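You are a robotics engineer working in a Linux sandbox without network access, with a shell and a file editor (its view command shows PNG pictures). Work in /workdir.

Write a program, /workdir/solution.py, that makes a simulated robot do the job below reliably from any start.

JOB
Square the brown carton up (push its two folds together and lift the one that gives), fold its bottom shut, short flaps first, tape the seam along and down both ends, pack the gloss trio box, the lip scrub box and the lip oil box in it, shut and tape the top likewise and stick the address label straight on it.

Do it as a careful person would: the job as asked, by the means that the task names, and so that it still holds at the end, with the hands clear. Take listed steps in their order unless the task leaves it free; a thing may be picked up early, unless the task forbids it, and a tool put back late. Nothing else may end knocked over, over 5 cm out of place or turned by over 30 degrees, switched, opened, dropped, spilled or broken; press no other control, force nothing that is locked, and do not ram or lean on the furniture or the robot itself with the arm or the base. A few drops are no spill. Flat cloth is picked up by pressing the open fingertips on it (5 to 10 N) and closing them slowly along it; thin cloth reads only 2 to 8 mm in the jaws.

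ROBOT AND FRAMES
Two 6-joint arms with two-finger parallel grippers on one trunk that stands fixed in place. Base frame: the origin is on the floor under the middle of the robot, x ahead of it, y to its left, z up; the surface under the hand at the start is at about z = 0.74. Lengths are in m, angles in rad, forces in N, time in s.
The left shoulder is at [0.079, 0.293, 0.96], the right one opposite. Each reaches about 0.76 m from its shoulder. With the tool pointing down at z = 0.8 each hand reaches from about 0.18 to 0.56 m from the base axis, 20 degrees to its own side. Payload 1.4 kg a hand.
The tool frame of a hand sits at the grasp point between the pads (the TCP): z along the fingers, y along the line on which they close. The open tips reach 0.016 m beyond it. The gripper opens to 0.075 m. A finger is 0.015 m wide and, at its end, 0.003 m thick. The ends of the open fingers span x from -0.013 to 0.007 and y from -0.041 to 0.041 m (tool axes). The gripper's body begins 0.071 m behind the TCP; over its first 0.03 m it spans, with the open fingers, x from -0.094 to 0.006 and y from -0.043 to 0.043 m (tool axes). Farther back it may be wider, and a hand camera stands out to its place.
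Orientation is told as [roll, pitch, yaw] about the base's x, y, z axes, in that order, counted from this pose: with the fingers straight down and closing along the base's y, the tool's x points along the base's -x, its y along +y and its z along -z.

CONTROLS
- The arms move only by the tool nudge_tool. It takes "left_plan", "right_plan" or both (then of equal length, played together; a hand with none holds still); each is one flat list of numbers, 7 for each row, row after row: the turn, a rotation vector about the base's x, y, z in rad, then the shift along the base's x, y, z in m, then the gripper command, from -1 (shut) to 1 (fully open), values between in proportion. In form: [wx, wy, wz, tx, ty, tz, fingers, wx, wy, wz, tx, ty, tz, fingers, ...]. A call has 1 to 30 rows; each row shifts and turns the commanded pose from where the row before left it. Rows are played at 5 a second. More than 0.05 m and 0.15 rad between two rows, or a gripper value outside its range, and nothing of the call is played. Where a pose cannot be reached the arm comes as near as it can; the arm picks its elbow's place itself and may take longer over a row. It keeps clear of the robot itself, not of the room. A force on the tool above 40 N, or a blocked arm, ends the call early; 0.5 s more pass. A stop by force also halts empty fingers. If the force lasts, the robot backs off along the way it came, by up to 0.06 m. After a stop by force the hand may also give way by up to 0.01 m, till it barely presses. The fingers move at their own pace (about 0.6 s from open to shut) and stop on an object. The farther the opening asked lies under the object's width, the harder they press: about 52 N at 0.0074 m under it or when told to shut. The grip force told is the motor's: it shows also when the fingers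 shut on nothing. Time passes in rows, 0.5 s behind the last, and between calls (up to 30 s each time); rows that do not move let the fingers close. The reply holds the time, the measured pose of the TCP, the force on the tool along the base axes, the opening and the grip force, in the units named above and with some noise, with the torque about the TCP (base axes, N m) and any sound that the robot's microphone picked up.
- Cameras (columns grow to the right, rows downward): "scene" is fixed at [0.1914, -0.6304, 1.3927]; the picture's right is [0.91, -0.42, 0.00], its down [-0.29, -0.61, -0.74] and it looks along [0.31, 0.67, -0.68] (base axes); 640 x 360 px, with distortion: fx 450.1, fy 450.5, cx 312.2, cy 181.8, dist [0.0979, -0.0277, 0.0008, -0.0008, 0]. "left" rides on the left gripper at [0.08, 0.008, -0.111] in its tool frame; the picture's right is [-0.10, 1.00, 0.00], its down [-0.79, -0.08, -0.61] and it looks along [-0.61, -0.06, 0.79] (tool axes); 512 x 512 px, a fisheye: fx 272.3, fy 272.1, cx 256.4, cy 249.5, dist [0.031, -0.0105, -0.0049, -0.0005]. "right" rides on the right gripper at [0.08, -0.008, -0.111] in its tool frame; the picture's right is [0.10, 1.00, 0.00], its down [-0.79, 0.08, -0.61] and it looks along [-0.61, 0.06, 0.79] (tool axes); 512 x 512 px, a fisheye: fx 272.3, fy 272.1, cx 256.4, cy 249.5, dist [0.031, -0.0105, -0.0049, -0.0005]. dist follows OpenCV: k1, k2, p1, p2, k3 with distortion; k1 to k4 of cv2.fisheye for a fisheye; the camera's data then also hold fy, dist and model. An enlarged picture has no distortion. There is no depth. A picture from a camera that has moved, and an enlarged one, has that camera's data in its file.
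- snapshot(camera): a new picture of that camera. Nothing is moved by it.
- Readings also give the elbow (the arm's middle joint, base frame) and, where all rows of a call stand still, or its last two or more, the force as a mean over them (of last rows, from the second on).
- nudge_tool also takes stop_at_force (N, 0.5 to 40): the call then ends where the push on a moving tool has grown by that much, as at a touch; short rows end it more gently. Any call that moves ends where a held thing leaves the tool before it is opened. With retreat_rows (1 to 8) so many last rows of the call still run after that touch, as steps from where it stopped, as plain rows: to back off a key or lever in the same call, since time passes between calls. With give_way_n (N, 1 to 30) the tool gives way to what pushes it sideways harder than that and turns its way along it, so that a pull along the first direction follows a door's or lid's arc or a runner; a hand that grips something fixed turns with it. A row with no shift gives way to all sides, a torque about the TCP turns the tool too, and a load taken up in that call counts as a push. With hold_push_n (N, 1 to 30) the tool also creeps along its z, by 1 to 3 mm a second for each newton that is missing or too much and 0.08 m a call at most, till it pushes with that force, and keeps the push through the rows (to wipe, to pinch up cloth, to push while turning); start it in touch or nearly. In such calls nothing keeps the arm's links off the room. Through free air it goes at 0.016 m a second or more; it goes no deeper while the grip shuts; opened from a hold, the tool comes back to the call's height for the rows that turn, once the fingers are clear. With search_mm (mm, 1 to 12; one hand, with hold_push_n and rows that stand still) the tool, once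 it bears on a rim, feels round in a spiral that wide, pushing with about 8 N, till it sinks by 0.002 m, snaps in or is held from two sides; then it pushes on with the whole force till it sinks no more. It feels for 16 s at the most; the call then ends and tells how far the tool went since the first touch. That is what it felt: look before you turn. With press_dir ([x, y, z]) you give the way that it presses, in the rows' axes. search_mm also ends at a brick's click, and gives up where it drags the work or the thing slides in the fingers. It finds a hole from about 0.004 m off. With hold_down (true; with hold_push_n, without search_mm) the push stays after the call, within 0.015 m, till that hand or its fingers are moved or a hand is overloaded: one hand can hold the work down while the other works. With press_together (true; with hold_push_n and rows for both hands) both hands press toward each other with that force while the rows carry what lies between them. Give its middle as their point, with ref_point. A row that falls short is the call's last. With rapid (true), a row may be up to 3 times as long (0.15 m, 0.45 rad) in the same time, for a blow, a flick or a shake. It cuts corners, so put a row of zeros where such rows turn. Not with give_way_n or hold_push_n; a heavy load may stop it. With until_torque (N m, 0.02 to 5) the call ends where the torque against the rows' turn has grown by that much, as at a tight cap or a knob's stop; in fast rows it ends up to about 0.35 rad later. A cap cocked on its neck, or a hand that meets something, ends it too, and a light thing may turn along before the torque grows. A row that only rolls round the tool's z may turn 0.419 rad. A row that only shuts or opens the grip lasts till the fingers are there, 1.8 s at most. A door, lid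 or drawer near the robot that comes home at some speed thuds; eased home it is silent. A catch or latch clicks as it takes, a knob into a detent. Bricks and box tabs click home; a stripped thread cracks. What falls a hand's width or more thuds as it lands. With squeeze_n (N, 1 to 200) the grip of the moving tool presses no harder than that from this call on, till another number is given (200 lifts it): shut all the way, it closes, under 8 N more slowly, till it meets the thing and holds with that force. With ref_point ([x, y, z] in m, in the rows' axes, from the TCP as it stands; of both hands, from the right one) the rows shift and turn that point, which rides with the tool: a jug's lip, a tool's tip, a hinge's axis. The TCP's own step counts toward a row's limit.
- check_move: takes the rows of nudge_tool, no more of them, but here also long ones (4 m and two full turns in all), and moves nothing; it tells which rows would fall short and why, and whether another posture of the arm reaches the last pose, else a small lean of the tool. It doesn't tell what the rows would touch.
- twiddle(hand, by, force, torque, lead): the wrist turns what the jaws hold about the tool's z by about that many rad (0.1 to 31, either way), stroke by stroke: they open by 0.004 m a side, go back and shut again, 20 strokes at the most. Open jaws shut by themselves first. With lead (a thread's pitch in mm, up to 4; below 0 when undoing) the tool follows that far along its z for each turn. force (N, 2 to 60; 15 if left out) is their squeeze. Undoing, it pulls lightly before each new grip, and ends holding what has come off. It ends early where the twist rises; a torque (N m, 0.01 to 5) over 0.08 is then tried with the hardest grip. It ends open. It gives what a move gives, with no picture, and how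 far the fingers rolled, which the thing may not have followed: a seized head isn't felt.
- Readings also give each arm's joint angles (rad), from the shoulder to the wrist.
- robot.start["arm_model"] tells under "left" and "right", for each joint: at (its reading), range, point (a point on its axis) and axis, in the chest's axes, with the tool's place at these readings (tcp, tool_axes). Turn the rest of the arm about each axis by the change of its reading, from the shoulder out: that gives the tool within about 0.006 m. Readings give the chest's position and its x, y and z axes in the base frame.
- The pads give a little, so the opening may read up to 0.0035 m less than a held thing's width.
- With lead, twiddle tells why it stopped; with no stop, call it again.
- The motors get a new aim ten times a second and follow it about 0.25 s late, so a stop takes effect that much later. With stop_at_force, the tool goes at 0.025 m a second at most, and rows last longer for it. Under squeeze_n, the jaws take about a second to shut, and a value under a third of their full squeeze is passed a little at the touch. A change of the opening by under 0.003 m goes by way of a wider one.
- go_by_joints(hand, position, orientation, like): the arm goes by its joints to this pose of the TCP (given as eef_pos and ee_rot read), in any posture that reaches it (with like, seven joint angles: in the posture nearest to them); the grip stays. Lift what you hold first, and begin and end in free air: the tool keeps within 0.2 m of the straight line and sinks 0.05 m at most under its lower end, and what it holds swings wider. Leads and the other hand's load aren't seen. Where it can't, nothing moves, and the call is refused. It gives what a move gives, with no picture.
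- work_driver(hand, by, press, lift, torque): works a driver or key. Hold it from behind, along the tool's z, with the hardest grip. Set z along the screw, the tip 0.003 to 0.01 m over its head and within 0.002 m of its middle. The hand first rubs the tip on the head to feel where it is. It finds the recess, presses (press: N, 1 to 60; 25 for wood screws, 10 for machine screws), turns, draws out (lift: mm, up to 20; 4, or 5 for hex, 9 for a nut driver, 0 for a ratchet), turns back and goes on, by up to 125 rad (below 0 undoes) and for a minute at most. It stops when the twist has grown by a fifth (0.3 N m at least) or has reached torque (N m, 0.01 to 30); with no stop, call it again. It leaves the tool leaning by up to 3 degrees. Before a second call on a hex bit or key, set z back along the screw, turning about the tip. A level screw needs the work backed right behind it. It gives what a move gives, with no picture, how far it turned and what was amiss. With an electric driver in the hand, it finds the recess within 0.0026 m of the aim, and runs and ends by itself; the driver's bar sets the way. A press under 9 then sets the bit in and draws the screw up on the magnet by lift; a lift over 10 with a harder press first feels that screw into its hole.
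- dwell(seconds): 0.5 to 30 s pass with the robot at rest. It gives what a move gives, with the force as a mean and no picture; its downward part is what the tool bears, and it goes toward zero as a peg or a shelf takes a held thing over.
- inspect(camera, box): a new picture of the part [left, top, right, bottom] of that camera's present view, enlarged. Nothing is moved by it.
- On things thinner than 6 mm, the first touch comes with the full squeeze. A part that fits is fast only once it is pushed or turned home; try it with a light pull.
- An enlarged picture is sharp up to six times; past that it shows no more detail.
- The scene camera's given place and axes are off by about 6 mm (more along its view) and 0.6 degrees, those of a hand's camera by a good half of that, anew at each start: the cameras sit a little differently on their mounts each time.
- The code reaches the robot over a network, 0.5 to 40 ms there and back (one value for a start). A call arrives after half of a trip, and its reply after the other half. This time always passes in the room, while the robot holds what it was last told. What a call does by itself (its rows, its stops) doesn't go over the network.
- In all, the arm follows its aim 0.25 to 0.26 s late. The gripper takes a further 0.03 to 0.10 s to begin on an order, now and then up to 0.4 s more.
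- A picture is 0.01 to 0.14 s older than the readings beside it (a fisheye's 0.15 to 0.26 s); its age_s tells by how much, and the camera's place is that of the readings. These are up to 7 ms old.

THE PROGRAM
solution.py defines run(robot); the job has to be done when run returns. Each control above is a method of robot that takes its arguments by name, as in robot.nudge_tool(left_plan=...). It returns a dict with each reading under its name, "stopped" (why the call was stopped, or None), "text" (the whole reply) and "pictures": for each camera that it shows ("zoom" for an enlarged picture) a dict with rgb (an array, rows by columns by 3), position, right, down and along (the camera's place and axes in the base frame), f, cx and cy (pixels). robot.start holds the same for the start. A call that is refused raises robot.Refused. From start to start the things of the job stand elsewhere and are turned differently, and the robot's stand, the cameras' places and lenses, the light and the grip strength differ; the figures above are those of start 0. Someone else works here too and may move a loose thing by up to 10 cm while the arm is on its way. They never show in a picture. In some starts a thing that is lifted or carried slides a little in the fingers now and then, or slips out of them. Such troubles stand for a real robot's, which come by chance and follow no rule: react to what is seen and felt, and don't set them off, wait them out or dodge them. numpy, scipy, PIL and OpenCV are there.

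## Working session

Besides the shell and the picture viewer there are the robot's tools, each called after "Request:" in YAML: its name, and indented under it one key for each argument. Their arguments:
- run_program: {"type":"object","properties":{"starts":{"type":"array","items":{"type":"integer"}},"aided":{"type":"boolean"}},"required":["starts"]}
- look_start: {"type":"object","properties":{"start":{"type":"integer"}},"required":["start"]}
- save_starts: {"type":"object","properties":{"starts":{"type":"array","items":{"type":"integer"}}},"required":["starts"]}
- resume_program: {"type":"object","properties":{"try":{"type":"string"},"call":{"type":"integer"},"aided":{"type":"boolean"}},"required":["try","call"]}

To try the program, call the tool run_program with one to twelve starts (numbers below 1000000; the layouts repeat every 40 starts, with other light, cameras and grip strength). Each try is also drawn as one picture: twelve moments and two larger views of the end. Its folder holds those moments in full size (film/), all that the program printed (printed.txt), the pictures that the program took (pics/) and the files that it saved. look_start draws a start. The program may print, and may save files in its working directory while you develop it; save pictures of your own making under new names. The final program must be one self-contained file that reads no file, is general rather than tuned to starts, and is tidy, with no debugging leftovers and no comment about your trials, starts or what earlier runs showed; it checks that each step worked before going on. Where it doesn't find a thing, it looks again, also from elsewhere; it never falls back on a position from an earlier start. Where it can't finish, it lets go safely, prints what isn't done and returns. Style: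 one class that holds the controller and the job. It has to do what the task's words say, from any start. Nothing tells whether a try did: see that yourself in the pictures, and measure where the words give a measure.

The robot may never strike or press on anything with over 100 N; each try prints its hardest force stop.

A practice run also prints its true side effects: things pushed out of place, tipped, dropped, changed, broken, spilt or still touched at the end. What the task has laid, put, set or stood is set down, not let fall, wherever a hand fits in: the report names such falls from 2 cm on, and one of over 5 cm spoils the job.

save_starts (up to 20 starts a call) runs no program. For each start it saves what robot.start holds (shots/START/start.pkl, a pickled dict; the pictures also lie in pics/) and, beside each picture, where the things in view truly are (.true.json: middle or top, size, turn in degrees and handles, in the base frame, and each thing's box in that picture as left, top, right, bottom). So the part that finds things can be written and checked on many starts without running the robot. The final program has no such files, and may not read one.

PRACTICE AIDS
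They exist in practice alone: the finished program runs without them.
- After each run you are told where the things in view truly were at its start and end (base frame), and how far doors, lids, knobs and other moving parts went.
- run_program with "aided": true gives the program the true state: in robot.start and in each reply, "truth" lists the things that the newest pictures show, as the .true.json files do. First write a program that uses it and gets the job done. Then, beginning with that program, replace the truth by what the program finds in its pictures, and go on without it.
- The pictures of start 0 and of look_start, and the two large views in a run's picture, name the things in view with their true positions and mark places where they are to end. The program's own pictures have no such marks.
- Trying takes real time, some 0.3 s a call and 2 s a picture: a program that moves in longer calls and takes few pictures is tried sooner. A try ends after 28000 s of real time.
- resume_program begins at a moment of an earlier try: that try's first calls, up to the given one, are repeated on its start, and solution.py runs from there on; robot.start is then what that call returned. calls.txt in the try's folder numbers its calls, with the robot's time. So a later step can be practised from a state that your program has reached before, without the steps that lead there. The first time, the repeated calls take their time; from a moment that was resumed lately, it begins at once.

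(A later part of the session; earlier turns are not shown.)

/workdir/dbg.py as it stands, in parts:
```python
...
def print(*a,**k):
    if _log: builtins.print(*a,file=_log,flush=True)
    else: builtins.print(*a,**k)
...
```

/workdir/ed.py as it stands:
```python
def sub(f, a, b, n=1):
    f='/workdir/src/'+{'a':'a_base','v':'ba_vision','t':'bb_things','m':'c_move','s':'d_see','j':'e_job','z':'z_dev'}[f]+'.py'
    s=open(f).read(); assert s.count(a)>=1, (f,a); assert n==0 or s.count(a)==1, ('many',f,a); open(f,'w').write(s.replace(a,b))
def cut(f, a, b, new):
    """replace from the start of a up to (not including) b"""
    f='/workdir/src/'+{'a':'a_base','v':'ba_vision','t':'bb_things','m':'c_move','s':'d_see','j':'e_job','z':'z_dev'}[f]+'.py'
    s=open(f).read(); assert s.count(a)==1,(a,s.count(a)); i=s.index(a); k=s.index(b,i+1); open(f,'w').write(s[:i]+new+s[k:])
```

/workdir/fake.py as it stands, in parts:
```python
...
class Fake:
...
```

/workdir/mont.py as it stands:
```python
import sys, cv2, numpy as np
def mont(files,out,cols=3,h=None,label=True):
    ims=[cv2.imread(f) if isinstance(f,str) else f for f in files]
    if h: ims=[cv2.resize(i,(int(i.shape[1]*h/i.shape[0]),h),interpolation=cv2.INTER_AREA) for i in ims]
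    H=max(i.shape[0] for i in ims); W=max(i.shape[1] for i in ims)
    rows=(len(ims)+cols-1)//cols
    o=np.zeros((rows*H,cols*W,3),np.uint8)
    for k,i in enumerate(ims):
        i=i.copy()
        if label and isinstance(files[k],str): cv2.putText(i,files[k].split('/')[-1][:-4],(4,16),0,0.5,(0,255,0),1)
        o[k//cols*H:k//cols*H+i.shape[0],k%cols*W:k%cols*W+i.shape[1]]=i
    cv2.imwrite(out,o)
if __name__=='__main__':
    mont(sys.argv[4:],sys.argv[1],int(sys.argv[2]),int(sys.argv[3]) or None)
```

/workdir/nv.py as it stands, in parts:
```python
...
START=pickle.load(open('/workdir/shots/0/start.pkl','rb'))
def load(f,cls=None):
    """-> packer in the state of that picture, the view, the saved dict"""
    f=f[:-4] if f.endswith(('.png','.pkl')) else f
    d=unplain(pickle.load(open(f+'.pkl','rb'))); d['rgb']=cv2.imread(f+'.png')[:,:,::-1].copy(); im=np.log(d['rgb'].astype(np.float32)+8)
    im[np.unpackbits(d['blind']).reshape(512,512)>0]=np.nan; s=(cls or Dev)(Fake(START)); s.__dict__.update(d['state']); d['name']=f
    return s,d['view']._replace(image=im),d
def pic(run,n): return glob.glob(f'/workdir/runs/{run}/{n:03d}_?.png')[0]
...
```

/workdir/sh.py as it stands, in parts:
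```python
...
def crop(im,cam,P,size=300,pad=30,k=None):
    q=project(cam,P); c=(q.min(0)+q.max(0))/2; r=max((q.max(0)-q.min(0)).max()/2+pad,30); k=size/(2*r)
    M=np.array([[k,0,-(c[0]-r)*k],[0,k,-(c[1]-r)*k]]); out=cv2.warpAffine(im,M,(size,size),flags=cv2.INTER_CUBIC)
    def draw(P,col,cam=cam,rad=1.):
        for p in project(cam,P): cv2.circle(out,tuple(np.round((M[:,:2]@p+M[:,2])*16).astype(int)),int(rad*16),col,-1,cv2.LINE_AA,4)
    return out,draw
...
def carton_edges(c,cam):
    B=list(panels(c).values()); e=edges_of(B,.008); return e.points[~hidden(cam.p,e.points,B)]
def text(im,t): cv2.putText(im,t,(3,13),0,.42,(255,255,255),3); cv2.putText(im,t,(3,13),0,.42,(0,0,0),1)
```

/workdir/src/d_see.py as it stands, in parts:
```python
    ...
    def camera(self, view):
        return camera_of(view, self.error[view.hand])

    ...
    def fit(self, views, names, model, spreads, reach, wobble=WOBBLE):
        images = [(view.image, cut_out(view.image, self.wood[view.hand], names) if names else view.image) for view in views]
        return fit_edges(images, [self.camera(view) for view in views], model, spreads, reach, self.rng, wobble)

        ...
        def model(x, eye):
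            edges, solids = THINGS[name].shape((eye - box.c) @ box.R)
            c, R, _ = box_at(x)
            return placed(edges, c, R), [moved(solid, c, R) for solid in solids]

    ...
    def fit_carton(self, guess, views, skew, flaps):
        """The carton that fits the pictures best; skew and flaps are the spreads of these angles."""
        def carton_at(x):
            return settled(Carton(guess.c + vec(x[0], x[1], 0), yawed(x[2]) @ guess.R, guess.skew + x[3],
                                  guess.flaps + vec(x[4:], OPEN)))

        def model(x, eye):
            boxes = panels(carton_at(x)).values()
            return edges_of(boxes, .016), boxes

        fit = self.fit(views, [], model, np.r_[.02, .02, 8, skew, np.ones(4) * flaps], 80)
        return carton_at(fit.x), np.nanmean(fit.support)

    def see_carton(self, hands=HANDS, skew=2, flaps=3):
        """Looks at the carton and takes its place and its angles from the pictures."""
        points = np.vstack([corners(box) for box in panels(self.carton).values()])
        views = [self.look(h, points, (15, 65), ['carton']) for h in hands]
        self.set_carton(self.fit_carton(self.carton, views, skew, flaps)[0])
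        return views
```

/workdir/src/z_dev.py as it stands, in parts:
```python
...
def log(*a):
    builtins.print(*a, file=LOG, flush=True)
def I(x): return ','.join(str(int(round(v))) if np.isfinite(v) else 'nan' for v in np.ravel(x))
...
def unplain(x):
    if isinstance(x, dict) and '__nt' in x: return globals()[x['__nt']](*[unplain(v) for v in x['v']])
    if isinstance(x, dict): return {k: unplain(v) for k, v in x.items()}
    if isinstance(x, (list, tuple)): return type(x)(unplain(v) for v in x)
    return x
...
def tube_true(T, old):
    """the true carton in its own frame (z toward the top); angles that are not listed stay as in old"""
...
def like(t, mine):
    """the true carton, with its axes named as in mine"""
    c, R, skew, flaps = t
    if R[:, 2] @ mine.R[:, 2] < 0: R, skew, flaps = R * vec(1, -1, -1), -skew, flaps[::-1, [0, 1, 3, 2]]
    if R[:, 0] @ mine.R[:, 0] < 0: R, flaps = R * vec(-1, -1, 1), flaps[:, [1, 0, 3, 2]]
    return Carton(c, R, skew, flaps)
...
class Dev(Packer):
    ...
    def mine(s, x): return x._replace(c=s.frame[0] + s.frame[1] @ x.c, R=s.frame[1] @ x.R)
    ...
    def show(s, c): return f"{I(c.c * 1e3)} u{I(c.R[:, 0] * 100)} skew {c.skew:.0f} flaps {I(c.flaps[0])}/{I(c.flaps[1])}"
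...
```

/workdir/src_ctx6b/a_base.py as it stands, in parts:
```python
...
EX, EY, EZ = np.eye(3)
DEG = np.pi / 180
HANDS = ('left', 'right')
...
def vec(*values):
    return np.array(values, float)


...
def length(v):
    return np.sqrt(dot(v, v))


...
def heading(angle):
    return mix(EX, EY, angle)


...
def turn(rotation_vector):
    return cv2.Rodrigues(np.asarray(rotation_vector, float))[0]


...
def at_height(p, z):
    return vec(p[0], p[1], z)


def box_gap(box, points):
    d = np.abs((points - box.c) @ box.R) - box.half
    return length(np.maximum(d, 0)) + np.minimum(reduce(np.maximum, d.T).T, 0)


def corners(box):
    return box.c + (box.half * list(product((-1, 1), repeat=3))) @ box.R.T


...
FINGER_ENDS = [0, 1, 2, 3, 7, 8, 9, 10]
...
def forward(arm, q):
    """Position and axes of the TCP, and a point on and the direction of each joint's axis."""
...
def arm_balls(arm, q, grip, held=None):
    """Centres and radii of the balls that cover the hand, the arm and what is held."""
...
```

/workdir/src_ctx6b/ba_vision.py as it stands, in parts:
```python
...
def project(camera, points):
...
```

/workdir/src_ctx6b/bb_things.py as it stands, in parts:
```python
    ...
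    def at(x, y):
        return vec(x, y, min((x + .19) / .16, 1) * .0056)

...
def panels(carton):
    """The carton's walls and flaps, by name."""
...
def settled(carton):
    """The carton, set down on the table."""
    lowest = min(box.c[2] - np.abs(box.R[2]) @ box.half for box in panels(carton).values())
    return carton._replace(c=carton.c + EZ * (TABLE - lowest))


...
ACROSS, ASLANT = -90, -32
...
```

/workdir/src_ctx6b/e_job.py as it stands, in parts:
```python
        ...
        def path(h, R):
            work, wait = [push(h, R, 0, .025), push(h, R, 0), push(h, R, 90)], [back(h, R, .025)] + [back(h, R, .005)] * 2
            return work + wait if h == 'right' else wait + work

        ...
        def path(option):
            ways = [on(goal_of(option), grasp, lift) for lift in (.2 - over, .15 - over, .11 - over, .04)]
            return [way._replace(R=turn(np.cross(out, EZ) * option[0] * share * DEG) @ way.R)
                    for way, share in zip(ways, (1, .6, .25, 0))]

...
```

```bash
cd /workdir; cat nv.py; cat ed.py; cat sh.py | head -60; cat fake.py
```

```text
"""dev helpers on the new sources"""
import sys,os,glob,pickle,json,re
SRC=''.join(open('/workdir/src/'+f).read() for f in sorted(os.listdir('/workdir/src')) if f[0] in 'abcdez' and f.endswith('.py'))
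exec(compile(SRC,'ALL','exec'))
from mont import mont
from fake import Fake
START=pickle.load(open('/workdir/shots/0/start.pkl','rb'))
def load(f,cls=None):
    """-> packer in the state of that picture, the view, the saved dict"""
    f=f[:-4] if f.endswith(('.png','.pkl')) else f
    d=unplain(pickle.load(open(f+'.pkl','rb'))); d['rgb']=cv2.imread(f+'.png')[:,:,::-1].copy(); im=np.log(d['rgb'].astype(np.float32)+8)
    im[np.unpackbits(d['blind']).reshape(512,512)>0]=np.nan; s=(cls or Dev)(Fake(START)); s.__dict__.update(d['state']); d['name']=f
    return s,d['view']._replace(image=im),d
def pic(run,n): return glob.glob(f'/workdir/runs/{run}/{n:03d}_?.png')[0]
def dots(im,cam,P,col=(0,255,0),k=1,r=.8):
    for q in project(cam,P): cv2.circle(im,tuple(np.round(((q+.5)*k-.5)*16).astype(int)),int(r*16),col,-1,cv2.LINE_AA,4)
def sub(f, a, b, n=1):
    f='/workdir/src/'+{'a':'a_base','v':'ba_vision','t':'bb_things','m':'c_move','s':'d_see','j':'e_job','z':'z_dev'}[f]+'.py'
    s=open(f).read(); assert s.count(a)>=1, (f,a); assert n==0 or s.count(a)==1, ('many',f,a); open(f,'w').write(s.replace(a,b))
def cut(f, a, b, new):
    """replace from the start of a up to (not including) b"""
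    f='/workdir/src/'+{'a':'a_base','v':'ba_vision','t':'bb_things','m':'c_move','s':'d_see','j':'e_job','z':'z_dev'}[f]+'.py'
    s=open(f).read(); assert s.count(a)==1,(a,s.count(a)); i=s.index(a); k=s.index(b,i+1); open(f,'w').write(s[:i]+new+s[k:])
"""helpers to draw fits"""
from nv import *
def crop(im,cam,P,size=300,pad=30,k=None):
    q=project(cam,P); c=(q.min(0)+q.max(0))/2; r=max((q.max(0)-q.min(0)).max()/2+pad,30); k=size/(2*r)
    M=np.array([[k,0,-(c[0]-r)*k],[0,k,-(c[1]-r)*k]]); out=cv2.warpAffine(im,M,(size,size),flags=cv2.INTER_CUBIC)
    def draw(P,col,cam=cam,rad=1.):
        for p in project(cam,P): cv2.circle(out,tuple(np.round((M[:,:2]@p+M[:,2])*16).astype(int)),int(rad*16),col,-1,cv2.LINE_AA,4)
    return out,draw
def seen_edges(name,box,cam):
    e,sol=THINGS[name].shape((cam.p-box.c)@box.R); e=placed(e,box.c,box.R)
    return e.points[~hidden(cam.p,e.points,[moved(x,box.c,box.R) for x in sol])]
def carton_edges(c,cam):
    B=list(panels(c).values()); e=edges_of(B,.008); return e.points[~hidden(cam.p,e.points,B)]
def text(im,t): cv2.putText(im,t,(3,13),0,.42,(255,255,255),3); cv2.putText(im,t,(3,13),0,.42,(0,0,0),1)
import numpy as np
from scipy.spatial.transform import Rotation as Rot
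R0=np.diag([-1.,1,-1])
class Fake:
    class Refused(Exception): pass
    def __init__(s,st): s.start=st; s.st=dict(st); s.st.update(text='',stopped=None); s.n=0
    def nudge_tool(s,left_plan=None,right_plan=None,**k):
        s.st=dict(s.st); s.n+=1
        for h,pl in (('left',left_plan),('right',right_plan)):
            if pl is None: continue
            rows=np.reshape(pl,(-1,7)); assert len(rows)<=30 and np.linalg.norm(rows[:,:3],axis=1).max()<=.15 and np.linalg.norm(rows[:,3:6],axis=1).max()<=.05 and np.abs(rows[:,6]).max()<=1
            p=np.array(s.st[h+'_eef_pos']); R=Rot.from_euler('xyz',s.st[h+'_ee_rot']).as_matrix()@R0
            for r in rows: R=Rot.from_rotvec(r[:3]).as_matrix()@R; p=p+r[3:6]
            s.st[h+'_eef_pos']=list(p); s.st[h+'_ee_rot']=list(Rot.from_matrix(R@R0).as_euler('xyz')); s.st[h+'_grip_width']=max((rows[-1,6]+1)*.0375,0)
        s.st['time_s']+=len(rows)*.2+.5
        return s.st
    def dwell(s,seconds): s.st=dict(s.st); s.st['time_s']+=seconds; return s.st
    def snapshot(s,camera): return s.st
    def inspect(s,camera,box): return s.st
```

```bash
cd /workdir; for r in 049_start10 049_start14 049_start5; do echo == $r; grep "roll:" runs/$r/moves.txt | sed 's/<[a-z_]*:[0-9]*//; s/ [a-z]*=[0-9]*//g; s/lag[-0-9,]* F[-0-9,]* w[0-9]* //g; s/roll:[0-9]*//' | awk 'NR%7==4 || NR%7==5'; done; grep -n "chest\|start" runs/049_start10/printed.txt | head -5; ls runs/049_start10 | grep -v "png\|pkl"
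```

```text
== 049_start10
158 t320  l:385,58,834 q-17,41,146,-70,127,-102 r:387,-198,838 q-12,39,151,-64,28,78
159 t325  l:379,98,903 q-7,40,95,72,144,-101 r:391,-150,904 q-1,37,101,70,37,85
== 049_start14
158 t324  l:416,58,829 q-18,44,141,-68,126,-103 r:407,-200,834 q-10,41,146,-64,34,81
159 t329  l:380,109,894 q-7,39,101,67,143,-101 r:381,-150,900 q0,38,98,70,42,88
333 t716  l:458,-5,872 q-19,56,111,-70,150,-90 r:352,-170,882 q30,-12,162,-28,91,-43
334 t721  l:401,76,884 q-14,37,96,53,133,-88 r:357,-118,884 q9,40,94,64,24,-49
347 t754  l:384,79,856 q-15,36,151,-72,130,-92 r:337,-109,883 q38,-8,158,-27,84,-50
348 t758  l:406,76,824 q-14,57,78,71,132,-88 r:361,-115,825 q11,52,87,66,28,-55
== 049_start5
189 t390  l:413,99,829 q-5,51,135,-75,150,-85 r:361,-151,840 q4,26,165,-66,56,104
190 t394  l:397,106,898 q-6,42,91,68,140,-84 r:365,-148,901 q-2,36,105,76,36,99
378 t820  l:451,-9,874 q-19,53,114,-69,146,-88 r:358,-176,885 q29,-16,158,-16,92,-45
379 t825  l:422,64,920 q-12,44,78,68,138,-77 r:363,-121,893 q8,35,95,65,27,-48
392 t857  l:392,71,874 q-10,39,139,-68,148,-86 r:347,-119,884 q32,-12,159,-25,77,-51
393 t862  l:401,75,886 q-11,48,83,72,140,-82 r:361,-118,885 q8,39,93,69,24,-53
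calls.txt
film
log.txt
moves.txt
pics
printed.txt
solution.py
```

```bash
cd /workdir; cat > t40.py <<'E'
from nv import *
def st(run,i):
    d=unplain(pickle.load(open(f'runs/{run}/step{i}.pkl','rb'))); s=Dev(Fake(START)); s.__dict__.update(d['state']); return s
for run,i,ql,qr in (('049_start10',3,(-17,41,146,-70,127,-102),(-12,39,151,-64,28,78)),('049_start14',3,(-18,44,141,-68,126,-103),(-10,41,146,-64,34,81)),
   ('049_start14',7,(-19,56,111,-70,150,-90),(30,-12,162,-28,91,-43)),('049_start14',8,(-15,36,151,-72,130,-92),(38,-8,158,-27,84,-50)),('049_start5',3,(-5,51,135,-75,150,-85),(4,26,165,-66,56,104)),('049_start5',7,(-19,53,114,-69,146,-88),(29,-16,158,-16,92,-45))):
    s=st(run,i); print(run,i,s.show(s.carton))
    for h,q in zip(HANDS,(ql,qr)):
        q=vec(*q)*DEG; C,r=arm_balls(s.arm[h],q,.2); r[FINGER_ENDS]=-1
        G=np.array([box_gap(b,C)-r for b in panels(s.carton).values()]); k=np.unravel_index(G.argmin(),G.shape)
        p,R=forward(s.arm[h],q)[:2]
        print('  ',h,round(G.min()*1e3),list(panels(s.carton))[k[0]],'ball',k[1],'tips',I(((p+R@vec(0,.0225,.016))-s.carton.c)@s.carton.R*1e3),I(((p+R@vec(0,-.0225,.016))-s.carton.c)@s.carton.R*1e3),'x',I(R[:,0]@s.carton.R*100),'z',I(R[:,2]@s.carton.R*100))
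    print('   room',{n:round(float(length(at_height(corners(b),0)*0+ (corners(b)-s.carton.c)[:,:2].min(0)[0]*0).min())) for n,b in []} if 0 else {n:round(float(box_gap(b,s.spots[ACROSS][None])[0])*1e3) for n,b in s.room.items() if not n.startswith(('carton','table'))})
E
sed -i '$d' t40.py; echo "    print('   room',{n[:8]:round(float(box_gap(b,(s.spots[ACROSS]+EZ*.1)[None])[0])*1e3) for n,b in s.room.items() if not n.startswith(('carton','table'))})" >> t40.py; python3 t40.py
```

```text
049_start10 3 396,-67,823 u-3,-100,0 skew 2 flaps 1,2,0,0/0,0,0,0
   left 24 carton lower short flap 1 ball 27 tips -111,14,-22 -111,-23,4 x 64,-45,-62 z 77,36,53
   right 42 carton lower short flap 0 ball 27 tips 119,-28,13 120,12,-7 x -60,-34,-73 z -80,28,53
   room {'trunk': 208, 'mast': 400, 'side wal': 485, 'rear wal': 534, 'clutter': 775, 'leaflet': 316, 'lip scru': 420, 'label fe': 245, 'tape gun': 429, 'gloss tr': 272, 'lip oil ': 378}
049_start14 3 427,-71,823 u-2,-100,0 skew -7 flaps 2,1,0,-2/0,0,0,0
   left 36 carton lower short flap 1 ball 4 tips -114,19,-18 -115,-18,8 x 64,-46,-62 z 77,37,53
   right 23 carton lower short flap 0 ball 27 tips 119,-26,3 119,14,-17 x -66,-32,-68 z -75,29,59
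   room {'trunk': 208, 'mast': 400, 'side wal': 443, 'rear wal': 623, 'clutter': 817, 'leaflet': 434, 'lip oil ': 235, 'lip scru': 272, 'label fe': 202, 'tape gun': 523, 'gloss tr': 347}
049_start14 7 422,-93,870 u82,-58,0 skew 2 flaps 88,86,89,90/2,1,-2,0
   left 33 carton wall 2 ball 4 tips -13,84,-23 -8,85,21 x -68,-72,10 z 72,-69,-6
   right 14 carton wall 3 ball 6 tips -23,-91,-8 13,-91,18 x 45,-64,-62 z 37,77,-52
   room {'trunk': 208, 'mast': 400, 'side wal': 443, 'rear wal': 623, 'clutter': 817, 'leaflet': 434, 'lip oil ': 235, 'lip scru': 272, 'label fe': 202, 'gloss tr': 347, 'tape gun': 393}
049_start14 8 368,-26,854 u0,0,-100 skew 1 flaps 88,85,91,91/2,1,-2,0
   left 10 carton lower long flap 2 ball 27 tips 26,94,-13 -14,94,7 x -30,-76,-57 z 32,-64,69
   right -19 carton lower long flap 3 ball 16 tips -9,-72,-22 -36,-73,14 x 59,-68,44 z 53,73,43
   room {'trunk': 208, 'mast': 400, 'side wal': 443, 'rear wal': 623, 'clutter': 817, 'leaflet': 434, 'lip oil ': 235, 'lip scru': 272, 'label fe': 202, 'gloss tr': 347, 'tape gun': 393}
049_start5 3 401,-29,823 u-26,-97,0 skew -4 flaps 1,3,1,-2/0,0,0,0
   left 38 carton lower short flap 1 ball 4 tips -117,17,-19 -117,-26,-6 x 63,-22,-74 z 77,18,61
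   right 33 carton wall 0 ball 4 tips 115,-24,13 116,8,-18 x -66,-51,-55 z -75,48,46
   room {'trunk': 208, 'mast': 400, 'side wal': 509, 'rear wal': 569, 'clutter': 751, 'leaflet': 357, 'label fe': 211, 'tape gun': 398, 'lip scru': 267, 'lip oil ': 375, 'gloss tr': 305}
049_start5 7 417,-99,870 u84,-54,0 skew 2 flaps 84,86,89,92/1,3,-2,1
   left 33 carton wall 2 ball 4 tips -8,84,-19 -4,84,26 x -67,-73,7 z 73,-68,-8
   right 0 carton wall 3 ball 6 tips -19,-86,-8 18,-85,18 x 41,-72,-56 z 41,69,-59
   room {'trunk': 208, 'mast': 400, 'side wal': 509, 'rear wal': 569, 'clutter': 751, 'leaflet': 357, 'label fe': 211, 'lip scru': 267, 'lip oil ': 375, 'gloss tr': 305, 'tape gun': 322}
```

```bash
cd /workdir; for r in runs/04[6-9]*; do echo $r $(grep "recognize" $r/log.txt | awk '{for(i=1;i<=NF;i++) if($i=="moved" && ($(i+1)>28 || $(i+1)=="None")) print}' | cut -c1-110 | tr '\n' '|'); done; cat runs/049_start14/printed.txt | tail -5; grep "square:" runs/049_start2/moves.txt | sed 's/ q[-0-9,]*//g; s/ w0//g; s/ rw=[0-9]*//; s/ bw=[0-9]*//' | cut -c1-170
```

```text
runs/046_start0
runs/046_start1 #41 recognize flat carton 0.73 0.35 moved 37 err -4,0 -0.1 at 423,-158 -86 locate:1094|
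runs/046_start10
runs/046_start20
runs/046_start4
runs/046_start7
runs/047_start0
runs/048_start0
runs/049_start10
runs/049_start11 #31 recognize lip oil box 0.25 0.40 moved 94 err 18,-21 -0.2 at 588,-53 -136 locate:1095|
runs/049_start14
runs/049_start2 #30 recognize lip oil box 0.41 0.21 moved 29 err 10,-5 17.5 at 387,77 -82 locate:1095|
runs/049_start22
runs/049_start5
Trying to pack the lip oil box: a move was stopped (stopped in row 5 (left hand): the force on the tool passed its limit at 40 N (the readings are from after the stop); the commanded pose is now the measured one).
Not done: pack the lip oil box; pack the lip scrub box; fold the top's short flaps; fold the top's long flaps; tape the top; put the tape gun back; stick the label on
163 t332 square:1323<logged:1912 l:393,38,796 lag6,-4,-2 F0,-1,2
164 t337 square:1324<logged:1912 r:405,-397,803 lag2,-1,-12 F-3,2,0
165 t340 square:1327<logged:1912 l:389,37,753 lag11,-7,2 F-2,3,6 r:399,-394,755 lag8,0,-3 F0,-1,8
166 t341 square:1330<logged:1912 r:399,-393,756 lag9,-1,1 F0,0,-3
167 t343 square:1332<logged:1912 r:400,-362,756 lag7,-5,0 F5,-4,-1
168 t345 square:1337<logged:1912 l:389,33,754 lag10,-3,-1 F-4,18,9 r:403,-355,758 lag4,-14,-3 F-4,-9,1
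169 t346 square:1337<logged:1912 l:389,33,754 lag10,-3,-2 F-4,18,6 r:411,-348,817 lag-5,-9,-2 F1,-14,-1
170 t348 square:1337<logged:1912 l:390,31,755 lag9,0,-3 F-3,23,3 r:408,-338,822 lag-2,-19,-6 F2,-18,4 lw=26
171 t350 square:1337<logged:1912 l:395,32,755 lag4,0,-2 F4,6,-2 r:409,-307,874 lag-3,-13,-4 F1,-7,1 lw=49
172 t352 square:1337<logged:1912 l:399,30,755 lag0,4,-4 F3,2,-1 r:408,-228,913 lag-5,-17,-2 F-4,-4,2 lw=84
173 t354 square:1337<logged:1912 l:397,30,752 lag2,5,-2 F0,0,1 r:404,-179,913 lag-1,-17,3 F-5,-4,0 lw=103
174 t356 square:1339<logged:1912 l:395,26,759 lag4,10,-10 F0,0,-2 r:399,-169,906 lag4,-15,9 F-5,-4,2 lw=111
175 t359 square:1340<logged:1912 l:394,154,939 lag3,-3,4 F0,0,-2 lw=108
176 t362 square:1341<logged:1912 r:391,-84,856 lag10,-6,13 F-5,-6,0 lw=129
178 t374 square:1343<logged:1912 r:407,-261,961 lag-3,0,-2 F0,2,-3 lw=82
```

```bash
cd /workdir; cat > t41.py <<'E'
from nv import *
def pairs(runs):
    for run in runs:
        for line in open(run+'/log.txt'):
            m=re.match(r'\s+#(\d+) carton true (.*) \| guess.* (\w+):\d+$',line)
            if m:
                n=int(m[1]); r=os.path.basename(run); _,v0,d0=load(pic(r,n-1)); s,v1,d=load(pic(r,n))
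                t=tube_true({**d0['fresh'],**d['fresh']},s.true_tube); yield r,n,m[3],s,[v0,v1],like(s.mine(t),s.carton),[d0,d]
def upright(c):
    R=c.R; k=np.abs(R[2]).argmax(); z=R[:,k]*np.sign(R[2,k]); return settled(c._replace(R=turn(np.cross(z,EZ))@R))
if __name__=='__main__':
  for r,n,where,s,views,t,_ in pairs(sorted(glob.glob('runs/049*'))):
    t=upright(t); t0=time.time(); f,sup=s.fit_carton(t,views,3,4); t1=time.time()-t0; out=[]
    ax=t.R[:,0] if where in('stand_up','square') else t.R[:,1]
    for k in (1,-1,2):
        g=settled(t._replace(R=turn(ax*k*np.pi/2)@t.R)); out.append(s.fit_carton(g,views,3,4)[1])
    offs=[]
    for d in (.04,.07,.1):
        f2,s2=s.fit_carton(t._replace(c=t.c+heading(n*77)*d),views,3,4); offs.append(f'{s2:.2f}/{length(f2.c-f.c)*1e3:.0f}')
    print(r[4:],n,where[:10],f'{sup:.2f} {t1:.1f}s rolled',I(vec(*out)*100),'offs',*offs,flush=True)
E
OMP_NUM_THREADS=1 timeout 550 python3 t41.py
```

```text
start10 37 square 0.40 3.0s rolled 19,22,43 offs 0.41/2 0.26/80 0.25/84
start10 39 stand_up 0.44 0.9s rolled 28,27,31 offs 0.44/4 0.32/43 0.32/44
start10 41 place_cart 0.46 1.0s rolled 23,26,42 offs 0.46/1 0.46/1 0.42/5
start10 43 fold_short 0.50 0.8s rolled 28,33,41 offs 0.49/0 0.49/1 0.33/78
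start11 41 square 0.42 0.8s rolled 15,18,40 offs 0.41/0 0.41/1 0.15/99
start14 37 square 0.40 0.8s rolled 21,20,38 offs 0.40/2 0.26/82 0.26/82
start14 39 stand_up 0.38 1.5s rolled 32,33,38 offs 0.38/3 0.34/8 0.25/103
start14 41 fold_short 0.43 1.0s rolled 25,23,35 offs 0.43/0 0.24/79 0.24/82
start14 43 place_cart 0.44 0.9s rolled 20,22,38 offs 0.42/1 0.44/4 0.18/65
start14 45 fold_long_ 0.51 1.9s rolled 26,20,24 offs 0.46/4 0.46/6 0.23/91
start14 52 tape 0.36 0.8s rolled 19,23,23 offs 0.35/1 0.22/102 0.21/102
start14 54 tip_over 0.35 0.9s rolled 17,28,23 offs 0.36/0 0.21/79 0.21/98
start14 56 tip_over 0.46 1.1s rolled 18,20,35 offs 0.46/0 0.41/3 0.23/79
start14 58 place_cart 0.49 2.0s rolled 29,32,44 offs 0.49/0 0.49/1 0.16/85
start2 41 square 0.43 0.9s rolled 19,19,33 offs 0.43/2 0.40/1 0.17/101
start22 37 square 0.46 0.8s rolled 25,24,43 offs 0.44/3 0.28/78 0.27/78
start22 39 stand_up 0.41 1.0s rolled 23,24,39 offs 0.41/0 0.21/32 0.16/109
start22 41 place_cart 0.44 1.0s rolled 24,24,45 offs 0.43/1 0.43/2 0.23/91
start22 43 fold_short 0.43 0.8s rolled 23,22,30 offs 0.42/0 0.25/85 0.25/83
start22 45 place_cart 0.44 0.7s rolled 21,18,37 offs 0.42/1 0.22/40 0.17/152
start22 47 fold_long_ 0.51 0.7s rolled 15,15,23 offs 0.51/0 0.51/1 0.16/104
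start5 41 square 0.36 0.8s rolled 21,24,36 offs 0.35/3 0.35/2 0.16/103
start5 43 stand_up 0.39 1.1s rolled 30,28,38 offs 0.39/1 0.39/1 0.31/10
start5 45 place_cart 0.43 0.9s rolled 30,31,41 offs 0.43/0 0.42/1 0.19/118
start5 47 fold_short 0.40 1.0s rolled 23,22,34 offs 0.40/1 0.41/1 0.27/164
start5 49 place_cart 0.44 0.9s rolled 21,21,36 offs 0.44/0 0.25/62 0.24/141
start5 51 fold_long_ 0.45 0.6s rolled 26,15,27 offs 0.46/1 0.47/4 0.21/123
start5 58 tape 0.37 0.8s rolled 21,23,21 offs 0.36/0 0.19/72 0.19/78
start5 60 tip_over 0.31 0.8s rolled 35,20,19 offs 0.31/0 0.32/1 0.15/129
start5 62 tip_over 0.36 0.8s rolled 18,26,25 offs 0.35/1 0.20/48 0.20/50
```

```bash
cd /workdir; cat > t42.py <<'E'
from t41 import *
from sh import *
ims=[]
for r,n,where,s,views,t,ds in pairs(['runs/049_start5']):
    if n not in (60,62): continue
    t=upright(t); cands=[t]+([settled(t._replace(R=turn(t.R[:,1]*np.pi/2)@t.R))] if n==60 else [])
    for g in cands:
        f,sup=s.fit_carton(g,views,3,4)
        for v,d in zip(views,ds):
            cam=s.camera(v); P=carton_edges(f,cam); im,draw=crop(d['rgb'],cam,P,340,40); draw(P,(0,255,0),rad=.7); text(im,f'{n} {sup:.2f}'); ims.append(im)
cv2.imwrite('v/a.png',np.vstack([np.hstack(ims[0::2]),np.hstack(ims[1::2])])[:,:,::-1])
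E
OMP_NUM_THREADS=1 python3 t42.py
```

```text
(no output)
```

View /workdir/v/a.png

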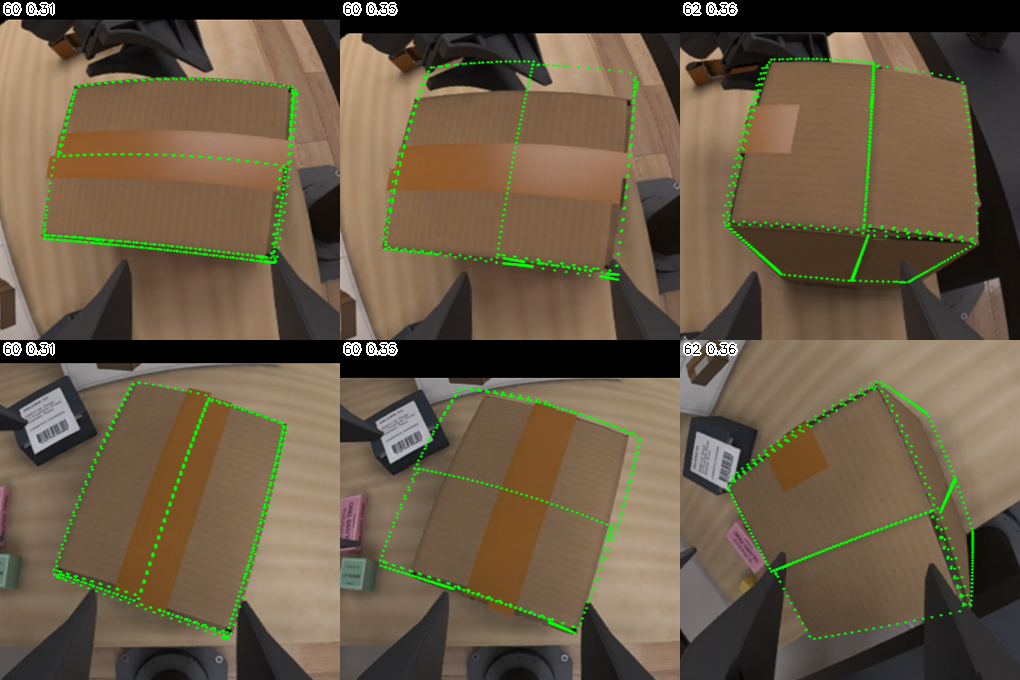

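```bash
cd /workdir; cp -r src src_ctx7a; python3 - <<'E'
from ed import *
sub('s','''        return carton_at(fit.x), np.nanmean(fit.support)
''','''        points = model(fit.x, None)[0].points
        cells = np.unique(np.rint((points - guess.c) @ guess.R / .02), axis=0, return_inverse=True)[1].ravel()
        support = np.full((cells.max() + 1, len(views)), np.nan)
        np.fmax.at(support, cells, np.resize(fit.support, (len(views), len(points))).T)
        return np.nanmean(support), carton_at(fit.x)
''')
sub('s','self.fit_carton(self.carton, views, skew, flaps)[0]','self.fit_carton(self.carton, views, skew, flaps)[1]')
E
sed -i 's/f,sup=s.fit_carton/sup,f=s.fit_carton/; s/views,3,4)\[1\]/views,3,4)[0]/; s/f2,s2=s.fit/s2,f2=s.fit/' t41.py; OMP_NUM_THREADS=1 timeout 550 python3 t41.py
```

```text
start10 37 square 0.47 2.3s rolled 23,27,51 offs 0.51/2 0.36/80 0.33/84
start10 39 stand_up 0.50 0.9s rolled 28,28,37 offs 0.50/4 0.38/43 0.38/44
start10 41 place_cart 0.52 1.9s rolled 29,32,51 offs 0.53/1 0.53/1 0.49/5
start10 43 fold_short 0.62 0.9s rolled 33,38,47 offs 0.59/0 0.60/1 0.39/78
start11 41 square 0.52 0.9s rolled 20,21,48 offs 0.52/0 0.51/1 0.17/99
start14 37 square 0.49 0.6s rolled 24,23,45 offs 0.48/2 0.32/82 0.32/82
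start14 39 stand_up 0.44 0.6s rolled 34,34,46 offs 0.44/3 0.41/8 0.32/103
start14 41 fold_short 0.50 0.6s rolled 27,28,42 offs 0.50/0 0.30/79 0.28/82
start14 43 place_cart 0.52 0.6s rolled 26,27,44 offs 0.51/1 0.53/4 0.22/65
start14 45 fold_long_ 0.61 0.6s rolled 31,25,31 offs 0.55/4 0.53/6 0.25/91
start14 52 tape 0.47 0.5s rolled 23,29,31 offs 0.46/1 0.28/102 0.26/102
start14 54 tip_over 0.45 0.6s rolled 22,31,29 offs 0.45/0 0.24/79 0.24/98
start14 56 tip_over 0.52 0.6s rolled 21,25,43 offs 0.53/0 0.49/3 0.26/79
start14 58 place_cart 0.55 0.8s rolled 34,40,53 offs 0.55/0 0.55/1 0.20/85
start2 41 square 0.50 0.8s rolled 23,21,37 offs 0.49/2 0.49/1 0.19/101
start22 37 square 0.54 0.8s rolled 27,29,50 offs 0.50/3 0.34/78 0.34/78
start22 39 stand_up 0.48 0.8s rolled 29,32,49 offs 0.47/0 0.26/32 0.19/109
start22 41 place_cart 0.50 0.7s rolled 26,26,54 offs 0.49/1 0.49/2 0.30/91
start22 43 fold_short 0.53 0.8s rolled 25,26,37 offs 0.52/0 0.30/85 0.32/83
start22 45 place_cart 0.51 0.9s rolled 28,23,45 offs 0.51/1 0.25/40 0.22/152
start22 47 fold_long_ 0.57 0.7s rolled 19,20,28 offs 0.57/0 0.57/1 0.21/104
start5 41 square 0.44 0.8s rolled 24,29,42 offs 0.42/3 0.44/2 0.21/103
start5 43 stand_up 0.44 1.1s rolled 32,32,42 offs 0.45/1 0.45/1 0.37/10
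start5 45 place_cart 0.50 0.9s rolled 37,38,51 offs 0.49/0 0.48/1 0.23/118
start5 47 fold_short 0.48 0.9s rolled 26,32,42 offs 0.51/1 0.50/1 0.34/164
start5 49 place_cart 0.50 1.1s rolled 27,24,43 offs 0.50/0 0.28/62 0.30/141
start5 51 fold_long_ 0.54 0.8s rolled 30,21,32 offs 0.56/1 0.59/4 0.25/123
start5 58 tape 0.43 1.0s rolled 26,29,27 offs 0.45/0 0.21/72 0.21/78
start5 60 tip_over 0.40 0.7s rolled 44,22,24 offs 0.38/0 0.38/1 0.18/129
start5 62 tip_over 0.44 0.6s rolled 22,32,29 offs 0.43/1 0.28/48 0.25/50
```

```bash
cd /workdir; python3 - <<'E'
from ed import *
cut('s','        points = model(fit.x, None)[0].points','        return np.nanmean(support), carton_at','''        points = model(fit.x, None)[0].points
        cells = np.vstack([np.rint(project(camera, points) / 20) + 1000 * i for i, camera in enumerate(fit.cameras)])
        support = np.full(len(cells), np.nan)
        np.fmax.at(support, np.unique(cells, axis=0, return_inverse=True)[1].ravel(), fit.support)
''')
E
cat >> t41.py <<'E'
E
sed -i "s/for d in (.04,.07,.1)/for d in (.1,)/" t41.py; OMP_NUM_THREADS=1 timeout 550 python3 t41.py | sed 's/start//' | paste - - 
```

```text
10 37 square 0.50 2.4s rolled 28,28,51 offs 0.37/84	10 39 stand_up 0.57 1.1s rolled 33,29,44 offs 0.43/45
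10 41 place_cart 0.62 0.9s rolled 36,36,58 offs 0.58/5	10 43 fold_short 0.65 1.0s rolled 32,39,50 offs 0.45/78
11 41 square 0.57 0.8s rolled 21,24,52 offs 0.18/102	14 37 square 0.49 0.8s rolled 26,24,48 offs 0.35/83
14 39 stand_up 0.56 0.8s rolled 41,40,56 offs 0.32/102	14 41 fold_short 0.61 1.2s rolled 34,31,47 offs 0.31/83
14 43 place_cart 0.59 0.8s rolled 31,31,51 offs 0.31/62	14 45 fold_long_ 0.65 0.8s rolled 34,28,33 offs 0.29/92
14 52 tape 0.49 1.7s rolled 31,31,39 offs 0.33/103	14 54 tip_over 0.53 0.8s rolled 27,36,35 offs 0.28/97
14 56 tip_over 0.57 0.8s rolled 29,33,50 offs 0.32/92	14 58 place_cart 0.63 1.0s rolled 38,42,56 offs 0.27/84
2 41 square 0.55 0.8s rolled 23,26,44 offs 0.22/102	22 37 square 0.55 0.8s rolled 32,30,52 offs 0.37/82
22 39 stand_up 0.55 1.5s rolled 33,32,52 offs 0.26/136	22 41 place_cart 0.59 0.9s rolled 30,31,59 offs 0.29/91
22 43 fold_short 0.64 0.7s rolled 31,32,46 offs 0.38/85	22 45 place_cart 0.56 1.0s rolled 33,26,47 offs 0.23/134
22 47 fold_long_ 0.63 0.8s rolled 25,22,28 offs 0.26/102	5 41 square 0.48 0.7s rolled 29,31,46 offs 0.23/102
5 43 stand_up 0.55 0.9s rolled 34,32,50 offs 0.36/40	5 45 place_cart 0.57 0.9s rolled 35,38,58 offs 0.27/110
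5 47 fold_short 0.58 0.8s rolled 33,36,48 offs 0.40/160	5 49 place_cart 0.60 1.0s rolled 35,34,48 offs 0.30/84
5 51 fold_long_ 0.63 0.9s rolled 32,24,36 offs 0.29/139	5 58 tape 0.46 1.3s rolled 30,33,34 offs 0.26/78
5 60 tip_over 0.43 0.7s rolled 39,27,30 offs 0.27/129	5 62 tip_over 0.51 0.7s rolled 31,36,35 offs 0.33/48
```

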